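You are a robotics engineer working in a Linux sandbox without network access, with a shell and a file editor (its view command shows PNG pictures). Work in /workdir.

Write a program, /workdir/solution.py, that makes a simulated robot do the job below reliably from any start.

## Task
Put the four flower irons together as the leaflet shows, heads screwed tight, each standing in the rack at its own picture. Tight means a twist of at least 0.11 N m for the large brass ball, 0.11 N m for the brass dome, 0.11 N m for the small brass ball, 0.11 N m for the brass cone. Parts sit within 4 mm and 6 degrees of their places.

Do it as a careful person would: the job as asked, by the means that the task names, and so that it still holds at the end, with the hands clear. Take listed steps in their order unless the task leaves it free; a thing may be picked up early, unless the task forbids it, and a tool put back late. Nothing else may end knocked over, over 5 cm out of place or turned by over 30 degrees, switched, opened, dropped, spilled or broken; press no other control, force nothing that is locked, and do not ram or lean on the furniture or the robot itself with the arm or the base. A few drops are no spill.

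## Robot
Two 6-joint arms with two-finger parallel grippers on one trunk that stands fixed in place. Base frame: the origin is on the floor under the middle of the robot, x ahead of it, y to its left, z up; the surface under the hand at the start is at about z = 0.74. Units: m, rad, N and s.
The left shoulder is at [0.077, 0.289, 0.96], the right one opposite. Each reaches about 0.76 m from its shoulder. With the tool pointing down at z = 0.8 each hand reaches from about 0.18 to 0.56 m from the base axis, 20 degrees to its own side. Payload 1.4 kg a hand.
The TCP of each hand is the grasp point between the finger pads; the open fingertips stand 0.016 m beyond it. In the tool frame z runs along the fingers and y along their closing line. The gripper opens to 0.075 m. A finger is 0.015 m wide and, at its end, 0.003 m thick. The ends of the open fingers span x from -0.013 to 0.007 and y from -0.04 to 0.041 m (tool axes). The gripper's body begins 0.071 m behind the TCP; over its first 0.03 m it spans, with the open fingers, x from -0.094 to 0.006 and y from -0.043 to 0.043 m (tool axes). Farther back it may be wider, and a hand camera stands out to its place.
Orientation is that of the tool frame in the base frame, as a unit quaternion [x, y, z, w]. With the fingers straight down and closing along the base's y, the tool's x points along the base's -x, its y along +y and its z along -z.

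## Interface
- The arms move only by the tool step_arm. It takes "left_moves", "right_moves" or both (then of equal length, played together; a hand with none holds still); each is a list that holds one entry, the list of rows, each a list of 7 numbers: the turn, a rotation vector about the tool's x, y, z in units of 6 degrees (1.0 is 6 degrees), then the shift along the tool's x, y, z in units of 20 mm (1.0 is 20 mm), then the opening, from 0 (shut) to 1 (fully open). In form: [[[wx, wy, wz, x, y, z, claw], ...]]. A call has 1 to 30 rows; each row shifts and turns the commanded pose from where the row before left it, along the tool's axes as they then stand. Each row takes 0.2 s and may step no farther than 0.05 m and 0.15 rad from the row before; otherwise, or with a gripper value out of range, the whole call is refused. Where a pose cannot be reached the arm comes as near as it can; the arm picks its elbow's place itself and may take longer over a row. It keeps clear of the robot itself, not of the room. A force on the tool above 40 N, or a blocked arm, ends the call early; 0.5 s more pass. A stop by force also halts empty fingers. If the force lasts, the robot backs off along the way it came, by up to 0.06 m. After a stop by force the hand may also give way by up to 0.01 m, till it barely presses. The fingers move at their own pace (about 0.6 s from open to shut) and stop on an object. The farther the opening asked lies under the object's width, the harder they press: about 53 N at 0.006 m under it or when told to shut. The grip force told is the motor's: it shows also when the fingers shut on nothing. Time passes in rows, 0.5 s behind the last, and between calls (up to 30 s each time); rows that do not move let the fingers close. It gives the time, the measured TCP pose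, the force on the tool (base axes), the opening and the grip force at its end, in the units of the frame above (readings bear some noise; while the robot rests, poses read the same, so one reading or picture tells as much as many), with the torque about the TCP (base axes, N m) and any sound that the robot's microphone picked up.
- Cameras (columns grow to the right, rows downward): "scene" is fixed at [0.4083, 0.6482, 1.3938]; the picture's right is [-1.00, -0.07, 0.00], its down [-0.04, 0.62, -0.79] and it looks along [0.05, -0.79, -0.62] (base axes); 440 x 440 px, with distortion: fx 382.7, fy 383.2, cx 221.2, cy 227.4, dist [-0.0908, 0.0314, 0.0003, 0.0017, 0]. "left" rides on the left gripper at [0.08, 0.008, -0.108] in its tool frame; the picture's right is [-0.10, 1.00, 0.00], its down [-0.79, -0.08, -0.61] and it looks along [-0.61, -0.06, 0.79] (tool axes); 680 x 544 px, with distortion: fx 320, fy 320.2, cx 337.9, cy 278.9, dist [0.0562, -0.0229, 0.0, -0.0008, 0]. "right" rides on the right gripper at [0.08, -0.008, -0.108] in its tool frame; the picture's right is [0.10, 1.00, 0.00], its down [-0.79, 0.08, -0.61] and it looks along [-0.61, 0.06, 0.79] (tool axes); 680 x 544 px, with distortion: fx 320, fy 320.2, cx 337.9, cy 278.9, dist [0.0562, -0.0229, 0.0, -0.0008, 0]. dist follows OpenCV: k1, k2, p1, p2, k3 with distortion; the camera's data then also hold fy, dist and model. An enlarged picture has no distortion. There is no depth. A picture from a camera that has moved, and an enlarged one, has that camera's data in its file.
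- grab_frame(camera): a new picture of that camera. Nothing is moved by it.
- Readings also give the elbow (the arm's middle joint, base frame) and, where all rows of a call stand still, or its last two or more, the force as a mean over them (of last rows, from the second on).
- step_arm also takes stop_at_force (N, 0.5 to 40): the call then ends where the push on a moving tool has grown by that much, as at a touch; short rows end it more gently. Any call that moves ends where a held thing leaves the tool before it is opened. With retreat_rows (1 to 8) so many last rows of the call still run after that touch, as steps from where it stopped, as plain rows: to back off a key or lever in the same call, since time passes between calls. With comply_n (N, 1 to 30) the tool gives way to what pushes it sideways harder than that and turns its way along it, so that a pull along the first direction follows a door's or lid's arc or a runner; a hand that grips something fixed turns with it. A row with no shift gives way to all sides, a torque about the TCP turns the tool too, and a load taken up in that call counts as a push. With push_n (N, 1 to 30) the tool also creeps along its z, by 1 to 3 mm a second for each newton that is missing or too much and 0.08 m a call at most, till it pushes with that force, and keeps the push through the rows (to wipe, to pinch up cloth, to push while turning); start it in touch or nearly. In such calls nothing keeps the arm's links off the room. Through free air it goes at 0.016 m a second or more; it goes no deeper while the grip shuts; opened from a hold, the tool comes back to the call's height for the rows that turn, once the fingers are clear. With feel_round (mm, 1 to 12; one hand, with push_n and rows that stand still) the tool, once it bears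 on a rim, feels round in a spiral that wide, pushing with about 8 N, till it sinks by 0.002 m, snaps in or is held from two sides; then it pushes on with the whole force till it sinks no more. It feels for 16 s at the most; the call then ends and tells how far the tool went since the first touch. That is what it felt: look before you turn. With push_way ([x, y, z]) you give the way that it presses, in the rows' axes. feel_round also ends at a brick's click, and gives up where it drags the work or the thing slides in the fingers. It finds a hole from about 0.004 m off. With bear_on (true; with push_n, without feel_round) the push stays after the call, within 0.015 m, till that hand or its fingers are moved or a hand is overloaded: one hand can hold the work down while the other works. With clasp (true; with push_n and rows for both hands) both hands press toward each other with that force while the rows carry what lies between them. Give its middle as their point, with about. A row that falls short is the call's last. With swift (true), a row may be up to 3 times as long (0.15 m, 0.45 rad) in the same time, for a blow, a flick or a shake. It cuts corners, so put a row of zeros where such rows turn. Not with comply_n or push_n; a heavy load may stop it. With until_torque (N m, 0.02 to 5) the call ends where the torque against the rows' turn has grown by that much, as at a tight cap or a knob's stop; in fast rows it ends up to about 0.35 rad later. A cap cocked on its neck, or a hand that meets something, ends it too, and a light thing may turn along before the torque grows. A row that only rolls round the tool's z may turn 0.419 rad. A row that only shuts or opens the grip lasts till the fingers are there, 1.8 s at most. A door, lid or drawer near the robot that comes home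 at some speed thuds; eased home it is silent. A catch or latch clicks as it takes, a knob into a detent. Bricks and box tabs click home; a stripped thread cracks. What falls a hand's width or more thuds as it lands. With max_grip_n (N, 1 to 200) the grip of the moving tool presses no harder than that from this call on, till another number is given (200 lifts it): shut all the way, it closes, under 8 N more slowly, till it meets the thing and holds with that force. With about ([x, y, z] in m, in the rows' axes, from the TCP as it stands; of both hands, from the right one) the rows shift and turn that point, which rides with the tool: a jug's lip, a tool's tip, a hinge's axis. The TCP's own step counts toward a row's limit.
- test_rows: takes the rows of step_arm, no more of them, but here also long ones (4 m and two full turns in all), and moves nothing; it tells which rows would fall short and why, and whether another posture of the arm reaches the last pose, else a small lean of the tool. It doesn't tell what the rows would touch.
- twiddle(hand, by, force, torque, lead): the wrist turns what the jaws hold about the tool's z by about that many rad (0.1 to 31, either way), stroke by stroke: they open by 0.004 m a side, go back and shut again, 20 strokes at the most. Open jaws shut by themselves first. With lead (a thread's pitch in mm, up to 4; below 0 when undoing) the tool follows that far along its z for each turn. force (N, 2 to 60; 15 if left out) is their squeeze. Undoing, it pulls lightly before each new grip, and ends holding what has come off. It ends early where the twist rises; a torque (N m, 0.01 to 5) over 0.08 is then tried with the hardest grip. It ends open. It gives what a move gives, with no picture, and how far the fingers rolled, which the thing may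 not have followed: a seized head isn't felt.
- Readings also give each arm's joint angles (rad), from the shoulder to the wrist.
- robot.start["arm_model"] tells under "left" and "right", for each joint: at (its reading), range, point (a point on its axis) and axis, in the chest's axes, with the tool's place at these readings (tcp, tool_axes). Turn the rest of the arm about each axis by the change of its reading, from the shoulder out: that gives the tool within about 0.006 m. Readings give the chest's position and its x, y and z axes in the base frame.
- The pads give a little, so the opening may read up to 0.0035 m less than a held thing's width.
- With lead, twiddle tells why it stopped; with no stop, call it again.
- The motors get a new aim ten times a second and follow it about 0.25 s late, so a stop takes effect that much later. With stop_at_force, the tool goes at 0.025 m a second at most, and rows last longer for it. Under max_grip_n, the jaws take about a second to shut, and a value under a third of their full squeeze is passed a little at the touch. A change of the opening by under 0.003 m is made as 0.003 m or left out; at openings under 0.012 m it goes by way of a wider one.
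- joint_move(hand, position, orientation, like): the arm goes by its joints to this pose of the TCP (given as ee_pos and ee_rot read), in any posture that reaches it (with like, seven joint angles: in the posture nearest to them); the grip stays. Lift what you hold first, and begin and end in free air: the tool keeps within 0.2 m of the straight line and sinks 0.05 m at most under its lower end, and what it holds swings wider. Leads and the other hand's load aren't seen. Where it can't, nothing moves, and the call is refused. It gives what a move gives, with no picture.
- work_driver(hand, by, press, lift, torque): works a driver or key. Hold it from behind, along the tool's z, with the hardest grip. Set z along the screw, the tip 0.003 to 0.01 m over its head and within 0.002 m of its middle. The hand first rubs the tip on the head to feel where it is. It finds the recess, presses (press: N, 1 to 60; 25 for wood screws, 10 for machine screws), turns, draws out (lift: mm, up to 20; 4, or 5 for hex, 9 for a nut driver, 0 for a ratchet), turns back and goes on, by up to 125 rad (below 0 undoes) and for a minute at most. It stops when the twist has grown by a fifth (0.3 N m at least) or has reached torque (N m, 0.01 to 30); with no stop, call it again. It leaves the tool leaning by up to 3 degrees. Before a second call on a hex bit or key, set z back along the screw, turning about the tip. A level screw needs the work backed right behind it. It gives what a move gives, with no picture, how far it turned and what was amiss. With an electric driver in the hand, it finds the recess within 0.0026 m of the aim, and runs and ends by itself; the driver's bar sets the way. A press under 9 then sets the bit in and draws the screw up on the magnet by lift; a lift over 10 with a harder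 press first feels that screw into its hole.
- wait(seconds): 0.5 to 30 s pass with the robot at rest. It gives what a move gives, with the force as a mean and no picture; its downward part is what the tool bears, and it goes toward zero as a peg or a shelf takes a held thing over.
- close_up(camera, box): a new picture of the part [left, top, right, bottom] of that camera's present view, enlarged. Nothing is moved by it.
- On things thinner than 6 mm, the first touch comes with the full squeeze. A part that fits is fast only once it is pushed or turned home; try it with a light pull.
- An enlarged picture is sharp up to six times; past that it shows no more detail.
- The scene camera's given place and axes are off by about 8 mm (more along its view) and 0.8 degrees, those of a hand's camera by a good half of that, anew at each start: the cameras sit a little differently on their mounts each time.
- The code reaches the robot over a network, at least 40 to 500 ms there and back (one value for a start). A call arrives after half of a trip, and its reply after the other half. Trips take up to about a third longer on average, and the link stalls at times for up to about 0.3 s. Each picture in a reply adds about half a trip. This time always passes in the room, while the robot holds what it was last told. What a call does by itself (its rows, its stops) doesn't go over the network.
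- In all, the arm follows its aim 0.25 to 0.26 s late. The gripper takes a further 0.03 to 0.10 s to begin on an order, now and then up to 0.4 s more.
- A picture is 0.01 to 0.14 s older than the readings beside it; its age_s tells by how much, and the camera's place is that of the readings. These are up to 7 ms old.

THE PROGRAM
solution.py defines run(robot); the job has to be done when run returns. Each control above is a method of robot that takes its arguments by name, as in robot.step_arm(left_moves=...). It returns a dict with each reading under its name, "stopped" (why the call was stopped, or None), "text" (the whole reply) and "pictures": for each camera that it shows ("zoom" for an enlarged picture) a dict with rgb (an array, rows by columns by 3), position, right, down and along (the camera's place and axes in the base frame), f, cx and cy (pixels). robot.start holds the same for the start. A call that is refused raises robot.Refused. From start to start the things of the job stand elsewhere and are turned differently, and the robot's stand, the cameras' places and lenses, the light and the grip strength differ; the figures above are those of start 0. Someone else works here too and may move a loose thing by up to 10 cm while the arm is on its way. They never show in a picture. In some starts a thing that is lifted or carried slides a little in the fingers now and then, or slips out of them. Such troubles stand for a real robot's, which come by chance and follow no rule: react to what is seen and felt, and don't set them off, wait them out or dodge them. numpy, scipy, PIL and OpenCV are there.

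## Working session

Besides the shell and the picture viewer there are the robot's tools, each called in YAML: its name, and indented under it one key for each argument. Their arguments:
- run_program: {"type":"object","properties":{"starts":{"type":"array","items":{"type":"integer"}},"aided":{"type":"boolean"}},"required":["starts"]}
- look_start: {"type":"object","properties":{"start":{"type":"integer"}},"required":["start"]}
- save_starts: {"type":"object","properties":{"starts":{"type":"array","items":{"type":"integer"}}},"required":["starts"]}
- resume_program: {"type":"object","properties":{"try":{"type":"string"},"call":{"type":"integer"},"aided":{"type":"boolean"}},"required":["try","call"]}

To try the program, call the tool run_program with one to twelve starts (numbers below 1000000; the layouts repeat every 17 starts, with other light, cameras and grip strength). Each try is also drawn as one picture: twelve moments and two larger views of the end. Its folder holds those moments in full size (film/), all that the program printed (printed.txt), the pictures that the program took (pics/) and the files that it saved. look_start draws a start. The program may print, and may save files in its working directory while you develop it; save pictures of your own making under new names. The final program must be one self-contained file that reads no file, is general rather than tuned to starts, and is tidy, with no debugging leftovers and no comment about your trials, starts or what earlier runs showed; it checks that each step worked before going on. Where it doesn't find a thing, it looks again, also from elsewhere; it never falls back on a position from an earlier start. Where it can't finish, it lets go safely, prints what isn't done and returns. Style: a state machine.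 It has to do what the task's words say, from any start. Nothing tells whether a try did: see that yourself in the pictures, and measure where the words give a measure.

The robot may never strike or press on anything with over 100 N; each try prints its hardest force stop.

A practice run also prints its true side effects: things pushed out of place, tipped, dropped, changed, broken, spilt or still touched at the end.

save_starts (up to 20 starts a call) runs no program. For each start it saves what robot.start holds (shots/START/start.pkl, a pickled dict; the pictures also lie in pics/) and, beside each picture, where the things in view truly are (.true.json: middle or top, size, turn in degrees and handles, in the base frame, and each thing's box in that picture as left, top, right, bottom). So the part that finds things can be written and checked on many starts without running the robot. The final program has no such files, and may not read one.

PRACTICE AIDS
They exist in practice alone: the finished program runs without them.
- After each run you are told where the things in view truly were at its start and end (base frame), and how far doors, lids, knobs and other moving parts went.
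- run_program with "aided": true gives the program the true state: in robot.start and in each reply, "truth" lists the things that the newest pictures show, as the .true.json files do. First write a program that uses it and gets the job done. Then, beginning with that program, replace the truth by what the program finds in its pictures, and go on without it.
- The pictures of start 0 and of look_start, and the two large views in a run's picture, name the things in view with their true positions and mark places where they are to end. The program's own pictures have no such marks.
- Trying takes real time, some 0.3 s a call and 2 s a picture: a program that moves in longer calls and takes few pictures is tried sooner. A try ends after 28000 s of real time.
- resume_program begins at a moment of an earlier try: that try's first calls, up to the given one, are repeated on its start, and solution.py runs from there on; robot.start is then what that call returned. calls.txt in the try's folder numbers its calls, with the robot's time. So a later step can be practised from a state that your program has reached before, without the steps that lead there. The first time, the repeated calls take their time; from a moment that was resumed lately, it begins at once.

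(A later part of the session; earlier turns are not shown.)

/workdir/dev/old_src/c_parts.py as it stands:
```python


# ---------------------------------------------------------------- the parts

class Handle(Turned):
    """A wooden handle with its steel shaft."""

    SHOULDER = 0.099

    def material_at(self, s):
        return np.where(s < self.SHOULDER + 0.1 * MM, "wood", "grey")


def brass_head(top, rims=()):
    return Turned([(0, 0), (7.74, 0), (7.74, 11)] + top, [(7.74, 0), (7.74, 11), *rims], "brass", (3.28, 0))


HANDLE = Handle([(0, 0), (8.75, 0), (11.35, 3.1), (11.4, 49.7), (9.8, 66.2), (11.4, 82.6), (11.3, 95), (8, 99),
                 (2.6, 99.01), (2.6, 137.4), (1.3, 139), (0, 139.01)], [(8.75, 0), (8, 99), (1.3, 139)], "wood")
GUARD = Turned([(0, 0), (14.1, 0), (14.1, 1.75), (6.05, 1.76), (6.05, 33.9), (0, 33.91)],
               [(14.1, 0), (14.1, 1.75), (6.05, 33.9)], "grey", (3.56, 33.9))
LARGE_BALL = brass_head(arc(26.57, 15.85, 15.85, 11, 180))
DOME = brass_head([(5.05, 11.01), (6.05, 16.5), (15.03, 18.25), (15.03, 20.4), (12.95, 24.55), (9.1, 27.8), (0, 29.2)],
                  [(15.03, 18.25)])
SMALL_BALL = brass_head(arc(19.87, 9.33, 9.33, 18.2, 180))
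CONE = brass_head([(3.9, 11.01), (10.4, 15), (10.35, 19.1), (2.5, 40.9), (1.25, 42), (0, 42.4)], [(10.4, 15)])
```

```bash
cd /workdir; cat src/b_vision.py
```

```text
# ---------------------------------------------------------------- pictures

BINS = 16
EDGE = 4.2


def log_colours(rgb, blur):
    """Log brightness, red against blue, and green against both."""
    r, g, b = cv2.split(np.log(cv2.GaussianBlur(rgb.astype(np.float32), (0, 0), blur) + 4))
    return cv2.merge([(r + g + b) / 3, r - b, g - (r + b) / 2])


def disc(size):
    return cv2.getStructuringElement(cv2.MORPH_ELLIPSE, (size, size))


def sample(image, uv):
    """An image's values at an array of pixel places."""
    places = np.float32(uv).reshape(-1, 2)
    padded = np.r_[places, np.zeros((512 - len(places) % 512, 2), np.float32)].reshape(-1, 512, 2)
    values = cv2.remap(image, padded, None, cv2.INTER_LINEAR, borderMode=cv2.BORDER_REPLICATE)
    return values.reshape(-1, *image.shape[2:])[:len(places)].reshape(np.shape(uv)[:-1] + image.shape[2:])


class Picture:
    """An undistorted picture with its camera, colours taken against the table's tint."""

    def __init__(self, data, tint):
        rgb = np.ascontiguousarray(data["rgb"])
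        self.f, self.centre = float(data["f"]), np.array([data["cx"], data["cy"]], float)
        self.hidden = np.zeros(rgb.shape[:2], np.uint8)
        if "dist" in data:
            lens = np.array([[self.f, 0, data["cx"]], [0, data["fy"], data["cy"]], [0, 0, 1]])
            ideal = np.array([[self.f, 0, data["cx"]], [0, self.f, data["cy"]], [0, 0, 1]])
            maps = cv2.initUndistortRectifyMap(lens, np.array(data["dist"], float), None, ideal,
                                               rgb.shape[1::-1], cv2.CV_32FC1)
            rgb = cv2.remap(rgb, *maps, cv2.INTER_LINEAR, borderMode=cv2.BORDER_REPLICATE)
            self.hidden = cv2.dilate(cv2.remap(self.hidden, *maps, cv2.INTER_NEAREST, borderValue=1), np.ones((5, 5)))
        axes = np.array([data["right"], data["down"], data["along"]], float).T
        self.told = Pose(Rotation.from_matrix(axes).as_matrix(), data["position"])
        self.pose = self.told
        self.rgb = rgb
        self.size = np.array(rgb.shape[1::-1])
        self.colours = log_colours(rgb, 0.9) - np.float32([0, *tint])
        balance = np.exp([-tint[0] / 2, -tint[1], tint[0] / 2])[:, None]
        mix = np.float32(balance * [[1, 1, -0.5], [1, 0, 1], [1, -1, -0.5]])
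        signal = cv2.GaussianBlur(rgb.astype(np.float32), (0, 0), 0.9) @ mix
        grain = 2.1 * np.percentile(np.abs(signal[::3, 2::3] - signal[::3, :-2:3]) / 2, 35, axis=(0, 1))
        self.signal = signal / np.maximum(grain, [0.5, 0.2, 0.15]).astype(np.float32)
        self._stuff, self._fields, self._edges = {}, {}, None

    def project(self, points):
        local = self.pose.local(points)
        return local[..., :2] / np.maximum(local[..., 2:], 1e-3) * self.f + self.centre

    def rays(self, uv):
        xy = (np.asarray(uv, float) - self.centre) / self.f
        return unit(np.concatenate([xy, np.ones_like(xy[..., :1])], -1) @ self.pose.R.T)

    def on_level(self, uv, z):
        ray = self.rays(uv)
        return self.pose.p + ray * (z - self.pose.p[2]) / np.minimum(ray[..., 2:], -1e-3)

    def shows(self, points, margin=3):
        """Which points lie in the picture and are not behind the hand."""
        uv = self.project(points)
        inside = np.all((uv > margin) & (uv < self.size - 1 - margin), -1)
        col, row = np.moveaxis(np.clip(uv, 0, self.size - 1).astype(int), -1, 0)
        return inside & (self.pose.local(points)[..., 2] > 0.02) & (self.hidden[row, col] == 0)

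    def stuff(self, name):
        """How well each pixel's colour fits a material, from 0 to 1."""
        if name not in self._stuff:
            _, warm, green = cv2.split(cv2.GaussianBlur(self.colours, (0, 0), 1.2))
            yellow = green - 0.05 * warm

            def above(value, low, high):
                return np.clip((value - low) / (high - low), 0, 1)

            not_leaf = above(-green + 0.3 * warm, -0.12, -0.04)
            self._stuff[name] = {
                "wood": lambda: above(warm, 0.15, 0.32) * above(-yellow, -0.10, -0.06) * above(yellow, -0.12, -0.06),
                "brass": lambda: above(warm, 0.25, 0.45) * above(yellow, 0.04, 0.075) * not_leaf,
                "warm": lambda: above(warm, 0.15, 0.32) * above(yellow, -0.12, -0.06) * not_leaf,
                "grey": lambda: above(-warm, -0.40, -0.22),
                "any": lambda: np.ones_like(warm),
            }[name]().astype(np.float32)
        return self._stuff[name]

    def bare(self):
        """Which pixels show bare table: wide, smooth patches of its colour."""
        _, warm, green = cv2.split(cv2.GaussianBlur(self.colours, (0, 0), 1.5))
        smooth = ((np.abs(warm) < 0.2) & (np.abs(green) < 0.07) & (self.hidden == 0)).astype(np.uint8)
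        col, row = self.edges()[0].T
        marks = np.zeros_like(smooth)
        marks[row, col] = 1
        smooth[cv2.dilate(marks, np.ones((5, 5))) > 0] = 0
        _, labels = cv2.connectedComponents(cv2.morphologyEx(smooth, cv2.MORPH_OPEN, disc(7)), connectivity=4)
        area = np.bincount(labels.ravel()) + 1
        tone, light = (np.bincount(labels.ravel(), part.ravel()) / area for part in (warm, self.colours[..., 0]))
        plain = (area > 1500) & (np.abs(tone) < 0.1) & (light > np.median(self.colours[self.hidden == 0, 0]) - 0.5)
        return (plain[labels] & (labels > 0)).astype(np.float32)

    def bounds(self, material, uv, normal):
        """Which of these edge points could bound the material, their normals pointing out of it."""
        inner = sample(self.stuff(material), uv - 3 * normal)
        outer = sample(self.stuff(material), uv + 3 * normal) if material == "brass" else 0
        return inner - outer > 0.35

    def edges(self):
        """Edge pixels and their normals."""
        if self._edges is None:
            gx, gy = (cv2.Sobel(self.signal, -1, *order, scale=0.125) for order in ((1, 0), (0, 1)))
            xx, yy, xy = ((a * b) @ np.ones(3, np.float32) for a, b in ((gx, gx), (gy, gy), (gx, gy)))
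            strength = np.sqrt((xx + yy + np.hypot(xx - yy, 2 * xy)) / 2)
            rows, cols = np.nonzero((strength > EDGE) & (self.hidden == 0))
            turn = np.arctan2(2 * xy[rows, cols], (xx - yy)[rows, cols]) / 2
            uv, normal = np.c_[cols, rows], np.c_[np.cos(turn), np.sin(turn)]
            here = strength[rows, cols]
            ridge = (here >= sample(strength, uv + normal)) & (here >= sample(strength, uv - normal))
            self._edges = uv[ridge], normal[ridge]
        return self._edges

    def field(self, material):
        """For each direction of the outward normal, the distance to a material's nearest edge."""
        if material not in self._fields:
            uv, normal = self.edges()
            uv, normal = np.r_[uv, uv], np.r_[normal, -normal]
            keep = self.bounds(material, uv, normal)
            uv, turn = uv[keep], np.arctan2(normal[keep, 1], normal[keep, 0])
            layers = []
            for k in range(BINS):
                free = np.ones(self.hidden.shape, np.uint8)
                col, row = uv[np.abs(wrap(turn - 2 * np.pi * k / BINS)) < 20 * DEG].T
                free[row, col] = 0
                layers.append(np.minimum(cv2.distanceTransform(free, cv2.DIST_L2, 3), 250).astype(np.uint8))
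            self._fields[material] = np.array(layers)
        return self._fields[material]


# ---------------------------------------------------------------- shapes

class Outline:
    """Edge points of a shape as a camera sees them, each with a normal across its sight line."""

    def __init__(self, points, normals, material, contrast=0, weight=1.0):
        count = len(points)
        self.points, self.normals = np.reshape(points, (count, 3)), np.reshape(normals, (count, 3))
        self.material = np.broadcast_to(material, count)
        self.contrast = np.broadcast_to(contrast, count)
        self.weight = np.broadcast_to(weight, count)

    def parts(self):
        return self.points, self.normals, self.material, self.contrast, self.weight

    def __len__(self):
        return len(self.points)

    def __getitem__(self, pick):
        return Outline(*(part[pick] for part in self.parts()))

    def __add__(self, other):
        return Outline(*(np.concatenate(pair) for pair in zip(self.parts(), other.parts())))

    def placed(self, pose):
        return Outline(pose.at(self.points), self.normals @ pose.R.T, *self.parts()[2:])


def crease(points, tangents, outward, eye, *looks):
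    """The outline of a sharp edge, its normals turned to the outward side."""
    normals = unit(np.cross(points - eye, tangents))
    flip = np.where((normals * outward).sum(-1, keepdims=True) < 0, -1, 1)
    return Outline(points, normals * flip, *looks)


def circle(centre, radius, eye, step, side, *looks):
    turn = np.linspace(0, 2 * np.pi, max(12, int(2 * np.pi * radius / step)), endpoint=False)
    radial = np.c_[np.cos(turn), np.sin(turn), 0 * turn]
    return crease(centre + radius * radial, np.cross(UP, radial), side * radial, eye, *looks)


def segment(a, b, outward, eye, step, *looks):
    a, b = np.asarray(a, float), np.asarray(b, float)
    share = np.linspace(0, 1, max(2, int(norm(b - a) / step)) + 2)[1:-1, None]
    return crease(a + share * (b - a), unit(b - a), np.asarray(outward, float), eye, *looks)


def arc(centre, width, height, start, end):
    """Profile points (radius, height) on an ellipse, by angle from its lowest point."""
    turn = np.linspace(start, end, 25) * DEG
    return list(zip(width * np.sin(turn), centre - height * np.cos(turn)))


class Turned:
    """A round part, given by its profile (radius, height; mm) and the rims that show as edges."""

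    def __init__(self, name, profile, rims, material, bore=None):
        self.name = name
        self.profile = np.array(profile, float) * MM
        self.rims = np.array(rims, float) * MM
        self.material, self.bore = material, bore
        self.length, self.radius = self.profile[:, 1].max(), self.profile[:, 0].max()
        self.middle = UP * self.length / 2
        run = np.r_[0, np.cumsum(np.linalg.norm(np.diff(self.profile, axis=0), axis=1))]
        stations = np.arange(0.1 * MM, run[-1], 0.25 * MM)
        self.r, self.s = (np.interp(stations, run, column) for column in self.profile.T)
        slope = unit(np.diff(self.profile, axis=0))[np.searchsorted(run, stations) - 1]
        self.nr, self.ns = slope[:, 1], -slope[:, 0]

    def radius_at(self, s):
        return np.interp(s, self.profile[:, 1], self.profile[:, 0], left=-1, right=-1)

    def material_at(self, s):
        return np.full(len(s), self.material)

    def lowest(self, tilt):
        """How far the part's lowest point lies over its foot at this tilt."""
        return float((self.profile @ [-np.sin(tilt), np.cos(tilt)]).min())

    def resting(self, place, tilt, bearing):
        """The part's pose when it rests, so tilted and turned, with its middle over a place."""
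        R = spin(2, bearing) @ spin(1, tilt)
        return Pose(R, place - flat(R @ self.middle) - UP * self.lowest(tilt))

    def surface(self, spacing):
        rings, stride = [], int(spacing / (0.25 * MM))
        for radius, height in np.r_[np.c_[self.r, self.s][::stride], self.rims]:
            turn = np.linspace(0, 2 * np.pi, 2 + int(2 * np.pi * radius / spacing), endpoint=False)
            rings.append(np.c_[radius * np.cos(turn), radius * np.sin(turn), height + 0 * turn])
        return np.concatenate(rings)

    @cached_property
    def skin(self):
        return self.surface(3 * MM)

    def covers(self, points, eye, start=0.8 * MM):
        """Which points (in the part's frame) the part hides from the eye."""
        way = unit(eye - points)
        level = np.maximum((way[:, :2] ** 2).sum(1), 1e-9)
        nearest = -(points[:, :2] * way[:, :2]).sum(1) / level
        half = np.sqrt(np.maximum(nearest ** 2 - ((points[:, :2] ** 2).sum(1) - self.radius ** 2) / level, 0))
        ends = np.sort((np.array([[0], [self.length]]) - points[:, 2]) / (way[:, 2] + 1e-9), axis=0)
        enter = np.maximum(np.maximum(nearest - half, ends[0]), start)
        leave = np.minimum(np.minimum(nearest + half, ends[1]), np.linalg.norm(eye - points, axis=1))
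        reach = enter[:, None] + np.linspace(0.01, 0.99, 32) * (leave - enter)[:, None]
        probes = points[:, None] + way[:, None] * reach[..., None]
        depth = self.radius_at(probes[..., 2]) - np.hypot(probes[..., 0], probes[..., 1])
        return (leave > enter) & (depth > 0.1 * MM).any(1)

    def outline(self, eye, step):
        out, bearing = max(np.hypot(eye[0], eye[1]), 1e-6), heading(eye)
        lean = self.nr * self.r - self.ns * (eye[2] - self.s)
        ring = np.linspace(0, np.pi, 60)
        facing = self.nr[:, None] * out * np.cos(ring) - lean[:, None]
        convex = self.nr[:-1] * self.ns[1:] >= self.ns[:-1] * self.nr[1:]
        rows, cols = np.nonzero((facing[1:] * facing[:-1] < 0) & convex[:, None])
        grazed = np.flatnonzero(np.abs(lean) < np.abs(self.nr) * out)
        turn = np.r_[np.arccos(lean[grazed] / (self.nr[grazed] * out)), ring[cols]]
        before, after = np.abs(facing[rows, cols]), np.abs(facing[rows + 1, cols])
        nr, ns = (np.tile(np.r_[n[grazed], n[rows] * after + n[rows + 1] * before], 2) for n in (self.nr, self.ns))
        rows = np.tile(np.r_[grazed, rows], 2)
        turn = bearing + np.r_[turn, -turn]
        radial = np.c_[np.cos(turn), np.sin(turn), 0 * turn]
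        points = radial * self.r[rows, None] + UP * self.s[rows, None]
        normals = unit(radial * nr[:, None] + UP * ns[:, None])
        sight = unit(points - eye)
        normals = unit(normals - sight * (normals * sight).sum(1, keepdims=True))
        edge = Outline(points, normals, "")
        for radius, height in self.rims:
            edge += circle(UP * height, radius, eye, step / 2, 1, "")
        sight = unit(self.middle - eye)
        across = unit(np.cross(sight, UP + 1e-3 * EX))
        cells = np.floor((edge.points - eye) @ np.c_[across, np.cross(sight, across)] / step)
        edge = edge[np.unique(np.c_[cells, np.round(edge.normals)] @ [1e6, 1e2, 9, 3, 1], return_index=True)[1]]
        edge = edge[~self.covers(edge.points, eye)]
        if self.bore and (eye[2] - self.bore[1] * MM) * (self.bore[1] * MM - self.middle[2]) > 0:
            edge += circle(UP * self.bore[1] * MM, self.bore[0] * MM, eye, step, -1, "")
        inner = self.covers(edge.points + 0.7 * MM * edge.normals, eye, -1)
        material = self.material_at(edge.points[:, 2])
        return Outline(edge.points, edge.normals, np.where(inner & (material == "brass"), "warm", material), 0,
                       np.where(inner & (material != "grey"), 0.3, 1.0))


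class Rack:
    """The rack: x along its row of holes, the pictures on its -y side, z up from the table."""

    HALF, TOP = np.array([0.1448, 0.02985]), 0.048
    PLATE_HALF, PLATE_FOOT, PLATE_TOP = np.array([0.1495, 0.0446]), 0.0021, 0.0074
    HOLES_X, HOLE_RADIUS = (-0.105, -0.035, 0.035, 0.105), 0.01174
    name, middle, radius = "rack", UP * 0.03, 0.15

    @cached_property
    def skin(self):
        faces = []
        for half, top in ((self.HALF, self.TOP), (self.PLATE_HALF, self.PLATE_TOP)):
            low, high = np.r_[-half, 0], np.r_[half, top]
            grid = np.stack(np.meshgrid(*(np.linspace(a, b, 2 + int((b - a) / 0.004)) for a, b in zip(low, high))), -1)
            faces.append(grid[np.isclose(np.abs(grid), high).any(-1)])
        return np.concatenate(faces)

    def covers(self, points, eye, start=1.5 * MM):
        way = unit(eye - points)
        way[np.abs(way) < 1e-9] = 1e-9
        low = (np.r_[-self.HALF, self.PLATE_TOP] + 0.3 * MM - points) / way
        high = (np.r_[self.HALF, self.TOP] - 0.3 * MM - points) / way
        enter, leave = np.minimum(low, high).max(1), np.maximum(low, high).min(1)
        return (leave > enter) & (leave > start)

    def outline(self, eye, step):
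        edge = Outline(np.zeros((0, 3)), np.zeros((0, 3)), "wood")
        for x in self.HOLES_X:
            edge += circle(np.array([x, 0, self.TOP]), self.HOLE_RADIUS, eye, step * 0.6, -1, "wood", -1)
        for out in (EX, EY, -EX, -EY):
            side = np.cross(UP, out)
            for half, top, foot, looks in ((self.HALF, self.TOP, self.PLATE_TOP, ("wood", 0)),
                                           (self.PLATE_HALF, self.PLATE_TOP, self.PLATE_FOOT, ("grey", 1))):
                a, b = (out - side) * np.r_[half, 0], (out + side) * np.r_[half, 0]
                if (eye - a) @ out < 0:
                    edge += segment(a + UP * top, b + UP * top, out, eye, step, *looks)
                elif out @ EX or top < self.TOP:
                    edge += segment(a + UP * foot, b + UP * foot, out - UP, eye, step, *looks)
                if top == self.TOP and ((eye - b) @ out < 0) != ((eye - b) @ side < 0):
                    edge += segment(b + UP * foot, b + UP * top, out + side, eye, step, *looks)
        return edge[~self.covers(edge.points, eye)]


class Fingers:
    """Both fingers at an opening, in the tool's frame, as the hand's own camera sees them."""

    EDGE = MM * np.array([(7, 21.7, -48), (7, 16.6, -35), (7, 8.3, -15), (7, 5.2, 0), (7, 3, 14.5), (7, 0.5, 16),
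                          (-4.3, 0, 16), (-28.6, 1.6, -5), (-47.4, 3.2, -25), (-60, 3.9, -29.5)])
    middle, radius = np.zeros(3), 0.06

    def __init__(self, width):
        self.edges = [(self.EDGE + EY * width / 2) * [1, side, 1] for side in (1, -1)]

    def outline(self, eye, step):
        edge = Outline(np.zeros((0, 3)), np.zeros((0, 3)), "grey")
        for side, points in zip((1, -1), self.edges):
                edge += segment(a, b, side * np.cross(a - eye, b - a), eye, step, "grey", 1)
        return edge

    def shadow(self, picture, tool):
        """The pixels of a picture that the fingers and their rail hide."""
        rail = MM * np.array([(7, -70, -53), (7, 70, -53), (7, 70, -110), (7, -70, -110)])
        mask = np.zeros(picture.hidden.shape, np.uint8)
        for corners in [rail] + [np.r_[edge, edge[:1] * [1, 1, 1.3] - 0.05 * EX, edge[:1] * [1, 1.1, 1.2]]
                                 for edge in self.edges]:
            polygon = [np.rint(picture.project(tool.at(corners))).astype(np.int32)]
            cv2.fillPoly(mask, polygon, 1)
            cv2.polylines(mask, polygon, True, 1, int(4 + 0.006 * picture.f))
        return mask


# ---------------------------------------------------------------- fitting shapes to pictures

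class Sight:
    """A shape's outline in one picture, and how it moves there when the shape's pose changes."""

    def __init__(self, picture, shape, pose, pivot, in_front, spacing=5):
        eye = picture.pose.p
        step = max(spacing * norm(pose.at(shape.middle) - eye) / picture.f, shape.radius / 60)
        edge = shape.outline(pose.local(eye), step).placed(pose)
        self.whole = max(edge.weight.sum(), 1)
        edge = edge[picture.shows(edge.points)]
        for other, place in in_front:
            for rim in (-1.0 * MM, 1.0 * MM):
                edge = edge[~other.covers(place.local(edge.points + rim * edge.normals), place.local(eye))]
        self.picture, self.edge = picture, edge
        local = picture.pose.local(edge.points)
        self.uv = picture.project(edge.points)
        self.normal = unit((edge.normals @ picture.pose.R)[:, :2])
        lens = np.zeros((len(edge), 2, 3))
        lens[:, 0, 0] = lens[:, 1, 1] = 1
        lens[:, :, 2] = -local[:, :2] / local[:, 2:]
        lens = (lens * picture.f / local[:, 2, None, None]) @ picture.pose.R.T
        self.flow = np.concatenate([lens, np.cross((edge.points - pivot)[:, None], lens)], 2)
        self.slope = np.einsum("na,nak->nk", self.normal, self.flow)

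    def match(self, twists, blur):
        """How well the outline meets the picture's edges after each twist."""
        uv = self.uv + np.einsum("nak,mk->mna", self.flow, twists, optimize=True)
        col, row = np.moveaxis(np.clip(uv + 0.5, 0, self.picture.size - 1).astype(int), -1, 0)
        layer = np.rint(np.arctan2(self.normal[:, 1], self.normal[:, 0]) * BINS / 2 / np.pi).astype(int) % BINS
        worth = np.exp(-0.5 * (np.arange(256) / blur) ** 2)
        total = np.zeros(len(twists))
        for material in set(self.edge.material):
            pick = self.edge.material == material
            gaps = self.picture.field(material)[layer[pick], row[:, pick], col[:, pick]]
            total += worth[gaps] @ self.edge.weight[pick]
        return total

    def offsets(self, reach):
        """How far along its normal each point's edge lies (pixels), and whether one was found."""
        picture, count = self.picture, len(self.uv)
        span = np.arange(-reach - 1.5, reach + 1.6, 0.5)
        line = self.uv[:, None] + span[:, None] * self.normal[:, None]
        tangent = self.normal[:, None, ::-1] * [1, -1]
        signal = sum(sample(picture.signal, line + k * tangent) for k in (-1.5, 0, 1.5)) / 3
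        change = (signal[:, 4:] - signal[:, :-4]) / 2
        strength = np.linalg.norm(change, axis=2)
        left, here, right = strength[:, :-2], strength[:, 1:-1], strength[:, 2:]
        place = span[3:-3] + 0.25 * (left - right) / np.minimum(left - 2 * here + right, -1e-9)
        good = (here >= left) & (here > right) & (here > 0.7 * EDGE)
        good &= self.edge.contrast[:, None] * change[:, 1:-1, 0] >= 0
        for material in set(self.edge.material):
            pick = self.edge.material == material
            good[pick] &= picture.bounds(material, line[pick, 3:-3], self.normal[pick, None])
        merit = good * np.sqrt(here) * np.exp(-0.5 * (span[3:-3] / (0.6 * reach)) ** 2)
        best = merit.argmax(1)
        return np.clip(place[np.arange(count), best], -reach, reach), good.any(1)


class Fit:
    """Where a shape was found, how surely, and how much of its outline bears that out."""

    def __init__(self, pose, information, covariance, support=0.0, seen=0.0, size=0.0):
        self.pose, self.information, self.covariance = pose, information, covariance
        self.support, self.seen, self.merit = support, seen, size * (support - 0.4)


def search(sights, covariance, tries=1500):
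    """The twist, within the given uncertainty, that best lays the outlines on the edges."""
    random = np.random.default_rng(0)
    values, vectors = np.linalg.eigh(covariance)
    root = vectors * np.sqrt(np.maximum(values, 0))
    flow = np.concatenate([sight.flow for sight in sights]) @ root
    gains, modes = np.linalg.eigh(np.einsum("nak,nal->kl", flow, flow) / len(flow))
    root, gains = root @ modes, np.sqrt(np.maximum(gains, 1e-12))
    total = sum(sight.edge.weight.sum() for sight in sights)
    blur = np.clip(gains.max() / 4, 1.5, 8)
    guesses = np.r_[np.zeros((1, 6)), 1.3 * random.normal(size=(tries, 6))]
    while True:
        merit = sum(sight.match(guesses @ root.T, blur) for sight in sights) / total
        merit -= 0.004 * (guesses ** 2).sum(1)
        best = guesses[np.argsort(-merit)[:24]]
        if blur <= 1.0:
            return root @ best[0]
        jitter = np.minimum(0.8 * blur / gains, 0.6) * random.normal(size=(600, 6))
        guesses = np.r_[best, np.tile(best, (25, 1)) + jitter * random.uniform(0.2, 1, (600, 1))]
        blur *= 0.75


def fit(shape, guess, covariance, pictures, in_front=(), tries=1500):
    """Fit a shape to pictures, starting from a guess whose covariance is about the shape's middle."""
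    centre = Pose(p=shape.middle)
    prior = pose = guess @ centre
    stiffness = np.linalg.inv(covariance + 1e-12 * np.eye(6))

    def look(spacing):
        sights = [Sight(picture, shape, pose @ centre.inv(), pose.p, in_front, spacing) for picture in pictures]
        return [sight for sight in sights if len(sight.edge) >= 8]

    if tries and look(8):
        pose = pose.nudged(search(look(8), covariance, tries))
    result = Fit(guess, np.zeros((6, 6)), covariance)
    for reach in (6, 5, 4, 3, 3):
        sights = look(4)
        if not sights:
            break
        gap, found = (np.concatenate(part) for part in zip(*(sight.offsets(reach) for sight in sights)))
        slope = np.concatenate([sight.slope for sight in sights])
        weight = np.concatenate([sight.edge.weight for sight in sights])
        twist = np.zeros(6)
        for _ in range(4):
            miss = gap - slope @ twist
            trust = found * weight / (1 + (miss / (0.3 * reach)) ** 2) * min(1, 40 / len(gap))
            information = (slope.T * trust) @ slope / 0.6 ** 2
            pull = (slope.T * trust) @ gap / 0.6 ** 2 - stiffness @ pose.minus(prior)
            twist = np.linalg.solve(information + stiffness, pull)
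        pose = pose.nudged(twist)
        support = weight @ (found & (np.abs(gap - slope @ twist) < 1.5)) / weight.sum()
        result = Fit(pose @ centre.inv(), information, np.linalg.inv(information + stiffness), support,
                     weight.sum() / sum(sight.whole for sight in sights), weight.sum())
    return result


class Silhouettes:
    """A round part's outlines from all sides, for trying many poses at once."""

    STEP, POINTS = 6 * DEG, 56

    def __init__(self, shape):
        self.shape, points, normals, own = shape, [], [], []
        for angle in np.arange(0.01, np.pi + self.STEP, self.STEP):
            edge = shape.outline(shape.middle + 0.3 * spin(1, min(angle, np.pi - 0.01)) @ UP, 1 * MM)
            run = np.cumsum(edge.weight)
            edge = edge[np.searchsorted(run, np.linspace(0, 0.999 * run[-1], self.POINTS))]
            points.append(edge.points - shape.middle)
            normals.append(edge.normals)
            own.append(edge.material == shape.material)
        self.points, self.normals, self.own = np.float32(points), np.float32(normals), np.array(own)

    def score(self, picture, middles, axes, blur):
        """The share of the outline that meets edges, with the part's middle and axis placed so."""
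        middles, axes = picture.pose.local(middles), axes @ picture.pose.R
        cosine = -(unit(middles) * axes).sum(-1)
        side = np.rint(np.arccos(np.clip(cosine, -1, 1)) / self.STEP).astype(int)
        toward = unit(-unit(middles) - cosine[:, None] * axes + 1e-9)
        frame = np.float32(np.stack([toward, np.cross(axes, toward), axes], 1))
        local, normal = self.points[side] @ frame + np.float32(middles[:, None]), self.normals[side] @ frame
        uv = local[..., :2] / local[..., 2:] * picture.f + picture.centre
        col, row = np.moveaxis(np.clip(uv + 0.5, 0, picture.size - 1).astype(int), -1, 0)
        layer = np.rint(np.arctan2(normal[..., 1], normal[..., 0]) * BINS / 2 / np.pi).astype(int) % BINS
        gaps = np.where(self.own[side], picture.field(self.shape.material)[layer, row, col],
                        picture.field("any")[layer, row, col])
        return np.exp(-0.5 * (np.arange(256) / blur) ** 2)[gaps].mean(1)

    def scan(self, picture, tilt, allowed, count):
        """The likeliest poses of the part at rest with its middle on allowed pixels, as (score, pose)."""
        shape, found = self.shape, []
        places = picture.on_level(np.argwhere(allowed)[:, ::-1], TABLE_Z)
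        scale = picture.f / np.median(np.linalg.norm(places - picture.pose.p, axis=1))
        stride = max(2, round(scale * (0.02 * shape.length + 0.8 * MM)))
        rise = 4 * MM + shape.middle[2] * np.cos(tilt) - shape.lowest(tilt)
        middles = picture.on_level(np.argwhere(allowed[::stride, ::stride])[:, ::-1] * stride, TABLE_Z + rise)
        bearings = np.linspace(0, 2 * np.pi, 1 + int(np.sin(tilt) * (14 + 400 * shape.length)), endpoint=False)
        axes = spin(2, bearings) @ spin(1, tilt) @ UP
        scores = np.array([np.concatenate([self.score(picture, part, axis + 0 * part, 0.8 + 0.5 * stride)
                                           for part in np.array_split(middles, 1 + len(middles) // 4000)])
                           for axis in axes])
        for _ in range(count if len(middles) else 0):
            turn, spot = np.unravel_index(scores.argmax(), scores.shape)
            found.append((scores[turn, spot], along(middles[spot] - axes[turn] * shape.middle[2], axes[turn])))
            scores[np.ix_(axes @ axes[turn] > 0.7, np.linalg.norm(middles - middles[spot], axis=1) < 0.015)] = 0
        return found
```

```bash
cd /workdir; cat src/c_parts.py src/d_calibration.py
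```

```text
# ---------------------------------------------------------------- the parts

class Grips:
    """Ways to hold a round part: height on its axis and depth in the fingers (mm), slant (degrees), cost."""

    TURNS = np.arange(0, 360, 10) * DEG

    def __init__(self, force, ways):
        height, depth, slant, self.cost = np.array(ways, float).T
        axes = hand_axes(self.TURNS, slant[:, None] * DEG)
        self.force, self.heights = force, height * MM
        self.tools = Pose(axes, MM * (UP * height[:, None, None] - axes[..., 2] * depth[:, None, None]))


class Part(Turned):
    """A kind of part: its shape, its weight (N), the tilts at which it rests (degrees) and its grips."""

    def __init__(self, name, profile, rims, material, bore, weight, rests, grips):
        super().__init__(name, profile, rims, material, bore)
        self.weight, self.rests, self.grips = weight, np.array(rests) * DEG, grips

    @cached_property
    def silhouettes(self):
        return Silhouettes(self)


class Handle(Part):
    """A wooden handle with its steel shaft, and the heights on it at which guard and head sit."""

    SHOULDER, THREAD_START, THREAD_END = 0.099, 0.1375, 0.1335

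    def material_at(self, s):
        return np.where(s < self.SHOULDER + 0.1 * MM, "wood", "grey")


class Head(Part):
    """A brass head, which is held by its widest band."""

    def __init__(self, name, top, rims, band, weight, rests):
        ways = [(band, depth, slant, cost + (slant < 0) + abs(abs(slant) - 50) / 100)
                for depth, cost in ((3, 0), (6, 0.3), (9, 0.9)) for slant in range(-120, 121, 10)]
        super().__init__(name, [(0, 0), (7.74, 0), (7.74, 11)] + top, [(7.74, 0), (7.74, 11), *rims], "brass",
                         (3.28, 0), weight, rests, Grips(30, ways))
        self.band = band * MM


RACK = Rack()
HANDLE = Handle("handle",
                [(0, 0), (8.75, 0), (11.35, 3.1), (11.4, 49.7), (9.8, 66.2), (11.4, 82.6), (11.3, 95), (8, 99),
                 (2.6, 99.01), (2.6, 137.4), (1.3, 139), (0, 139.01)], [(8.75, 0), (8, 99), (1.3, 139)], "wood",
                None, 0.4, [90],
                Grips(40, [(height, 10.5, side * slant, cost) for height, cost in ((60, 0), (91, 2))
                           for side in (1, -1) for slant in range(54, 127, 4)]))
GUARD = Part("guard", [(0, 0), (14.1, 0), (14.1, 1.75), (6.05, 1.76), (6.05, 33.9), (0, 33.91)],
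             [(14.1, 0), (14.1, 1.75), (6.05, 33.9)], "grey", (3.56, 33.9), 0.15, [0, 104],
             Grips(30, [(25, depth, slant, cost + (slant < 0) + abs(abs(slant) - 45) / 100)
                        for depth, cost in ((4, 0), (10, 0.9)) for slant in range(-120, 121, 10)]))
HEADS = (Head("large brass ball", arc(26.57, 15.85, 15.85, 11, 180), [], 26.57, 1.55, [73, 0]),
         Head("brass dome", [(5.05, 11.01), (6.05, 16.5), (15.03, 18.25), (15.03, 20.4), (12.95, 24.55),
                             (9.1, 27.8), (0, 29.2)], [(15.03, 18.25)], 19.3, 0.72, [68, 0, 117, 161]),
         Head("small brass ball", arc(19.87, 9.33, 9.33, 18.2, 180), [], 19.87, 0.46, [85, 0]),
         Head("brass cone", [(3.9, 11.01), (10.4, 15), (10.35, 19.1), (2.5, 40.9), (1.25, 42), (0, 42.4)],
              [(10.4, 15)], 17, 0.6, [110, 0, 85]))
IRON_GRIPS = Grips(25, [(60, 12, 73, 0), (60, 12, 70, 0), (56, 12, 68, 0.3), (52, 12, 65, 0.8), (50, 12, 62, 1.5)])


# ---------------------------------------------------------------- calibration

class Errors:
    """How an arm truly lies against its readings."""

    JOINTS, SAG, PLAY, FLANGE, BASE = slice(0, 6), slice(6, 10), 10, slice(11, 17), slice(17, 22)
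    PRIOR = np.r_[np.full(6, 1.6 * DEG), DEG * np.array([0.07, 0.1, 0.5, 0.5]), 0.05 * DEG,
                  np.full(3, 1.8 * MM), np.full(3, 1.0 * DEG), np.full(3, 6 * MM), np.full(2, 0.5 * DEG)]
    USUAL = np.r_[np.zeros(6), DEG * np.array([0.08, 0, 0.4, 0.1]), 0.08 * DEG, np.zeros(11)]
    READING = 0.8e-3

    def __init__(self, chain):
        self.chain = chain
        self.values = self.USUAL.copy()

    def offsets(self, q, swing=0.0):
        """True joint angles less their readings; swing is the way that the first joint last went."""
        sag = np.r_[0, self.values[self.SAG], 0] * self.chain.loads(q)
        return self.values[self.JOINTS] + sag - np.eye(6)[0] * self.values[self.PLAY] * swing

    def flange(self):
        return Pose().nudged(self.values[self.FLANGE])

    def stand(self):
        shift, tilt = np.split(self.values[self.BASE], [3])
        return Pose().turned(rot(np.r_[tilt, 0]), self.chain.base).shifted(shift)

    def pose(self, q, swing=0.0):
        """The tool's true pose at these readings."""
        return self.stand() @ self.chain.pose(q + self.offsets(q, swing)) @ self.flange()

    def solve(self, pose):
        """The readings at which the tool has these true poses, and the room left to the limits."""
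        q, _ = self.chain.solve(self.stand().inv() @ pose @ self.flange().inv())
        readings = q - self.offsets(q)
        return readings, np.minimum(_, self.chain.solve(self.chain.pose(readings))[1])

    def slopes(self, q, swing, about):
        """How a point that rides on the tool shifts and turns with each value."""
        joints, tool = self.chain.twists(q + self.offsets(q, swing), about), self.pose(q, swing)

        def rigid(axes, origin):
            return np.block([[axes, np.cross(axes.T, about - origin).T], [np.zeros((3, 3)), axes]])

        return np.c_[joints, (joints * self.chain.loads(q))[:, 1:5], -swing * joints[:, 0],
                     rigid(tool.R, tool.p), rigid(np.eye(3), self.chain.base)[:, :5]]

    def jitter(self, q, about):
        """The covariance of such a point's pose that comes from the readings' coarseness."""
        joints = self.chain.twists(q, about)
        return joints @ joints.T * self.READING ** 2


class Calibration:
    """Finds both arms' errors and the rack's place from all the hand cameras' views of the rack."""

    SIZE = len(Errors.PRIOR)

    def __init__(self, errors):
        self.errors = errors
        self.racks, self.views = [], []
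        self.covariance = np.diag(np.tile(Errors.PRIOR, 2) ** 2)

    def rack(self, index=-1):
        x, y, z, yaw = self.racks[index]
        return Pose(spin(2, yaw), [x, y, z])

    def new_rack(self, pose):
        """Begin with the rack at another place; earlier views keep the place that they saw."""
        self.racks.append(np.r_[pose.p[:2], TABLE_Z, heading(pose.R[:, 0])])

    def add(self, picture, found):
        middle = found.pose @ Pose(p=Rack.middle)
        doubt = np.linalg.inv(found.information + np.eye(6)) + spread(0.3 * MM, 0.06 * DEG)
        doubt += self.errors[picture.hand].jitter(picture.joints, middle.p)
        self.views.append((picture.hand, picture.joints, picture.swing, picture.tool.inv() @ middle,
                           len(self.racks) - 1, np.linalg.inv(doubt)))
        self.solve()

    def slopes(self, hand, q, swing, about):
        slope = np.zeros((6, 2 * self.SIZE + 4 * len(self.racks)))
        first = HANDS.index(hand) * self.SIZE
        slope[:, first:first + self.SIZE] = self.errors[hand].slopes(q, swing, about)
        return slope

    def solve(self):
        size = 2 * self.SIZE
        for _ in range(3):
            weights = np.r_[np.tile(Errors.PRIOR, 2), np.tile([0.3, 0.3, 0.5 * MM, 1], len(self.racks))] ** -2.0
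            drift = np.concatenate([self.errors[hand].values - Errors.USUAL for hand in HANDS]
                                   + [[0, 0, rack[2] - TABLE_Z, 0] for rack in self.racks])
            normal, pull = np.diag(weights), -weights * drift
            for hand, q, swing, in_hand, index, information in self.views:
                seen = self.errors[hand].pose(q, swing) @ in_hand
                miss = seen.minus(self.rack(index) @ Pose(p=Rack.middle))
                slope = self.slopes(hand, q, swing, seen.p)
                slope[[0, 1, 2, 5], size + 4 * index + np.arange(4)] = -1
                if len(self.views) > 8:
                    information = information / (1 + miss @ information @ miss / 40)
                normal += slope.T @ information @ slope
                pull -= slope.T @ information @ miss
            self.covariance = np.linalg.inv(normal)
            step = self.covariance @ pull
            for hand, part in zip(HANDS, np.split(step[:size], 2)):
                self.errors[hand].values = self.errors[hand].values + part
            self.racks = list(self.racks + step[size:].reshape(-1, 4))

    def doubt(self, picture, about):
        """The covariance, against the rack, of a pose at this point as the picture shows it."""
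        slope = self.slopes(picture.hand, picture.joints, picture.swing, about)
        slope[[0, 1, 2, 5], np.arange(-4, 0)] = -1
        slope[:3, -1] = -np.cross(UP, about - self.rack().p)
        jitter = self.errors[picture.hand].jitter(picture.joints, about)
        return slope @ self.covariance @ slope.T + jitter + spread(0.5 * MM, 0.15 * DEG)
```

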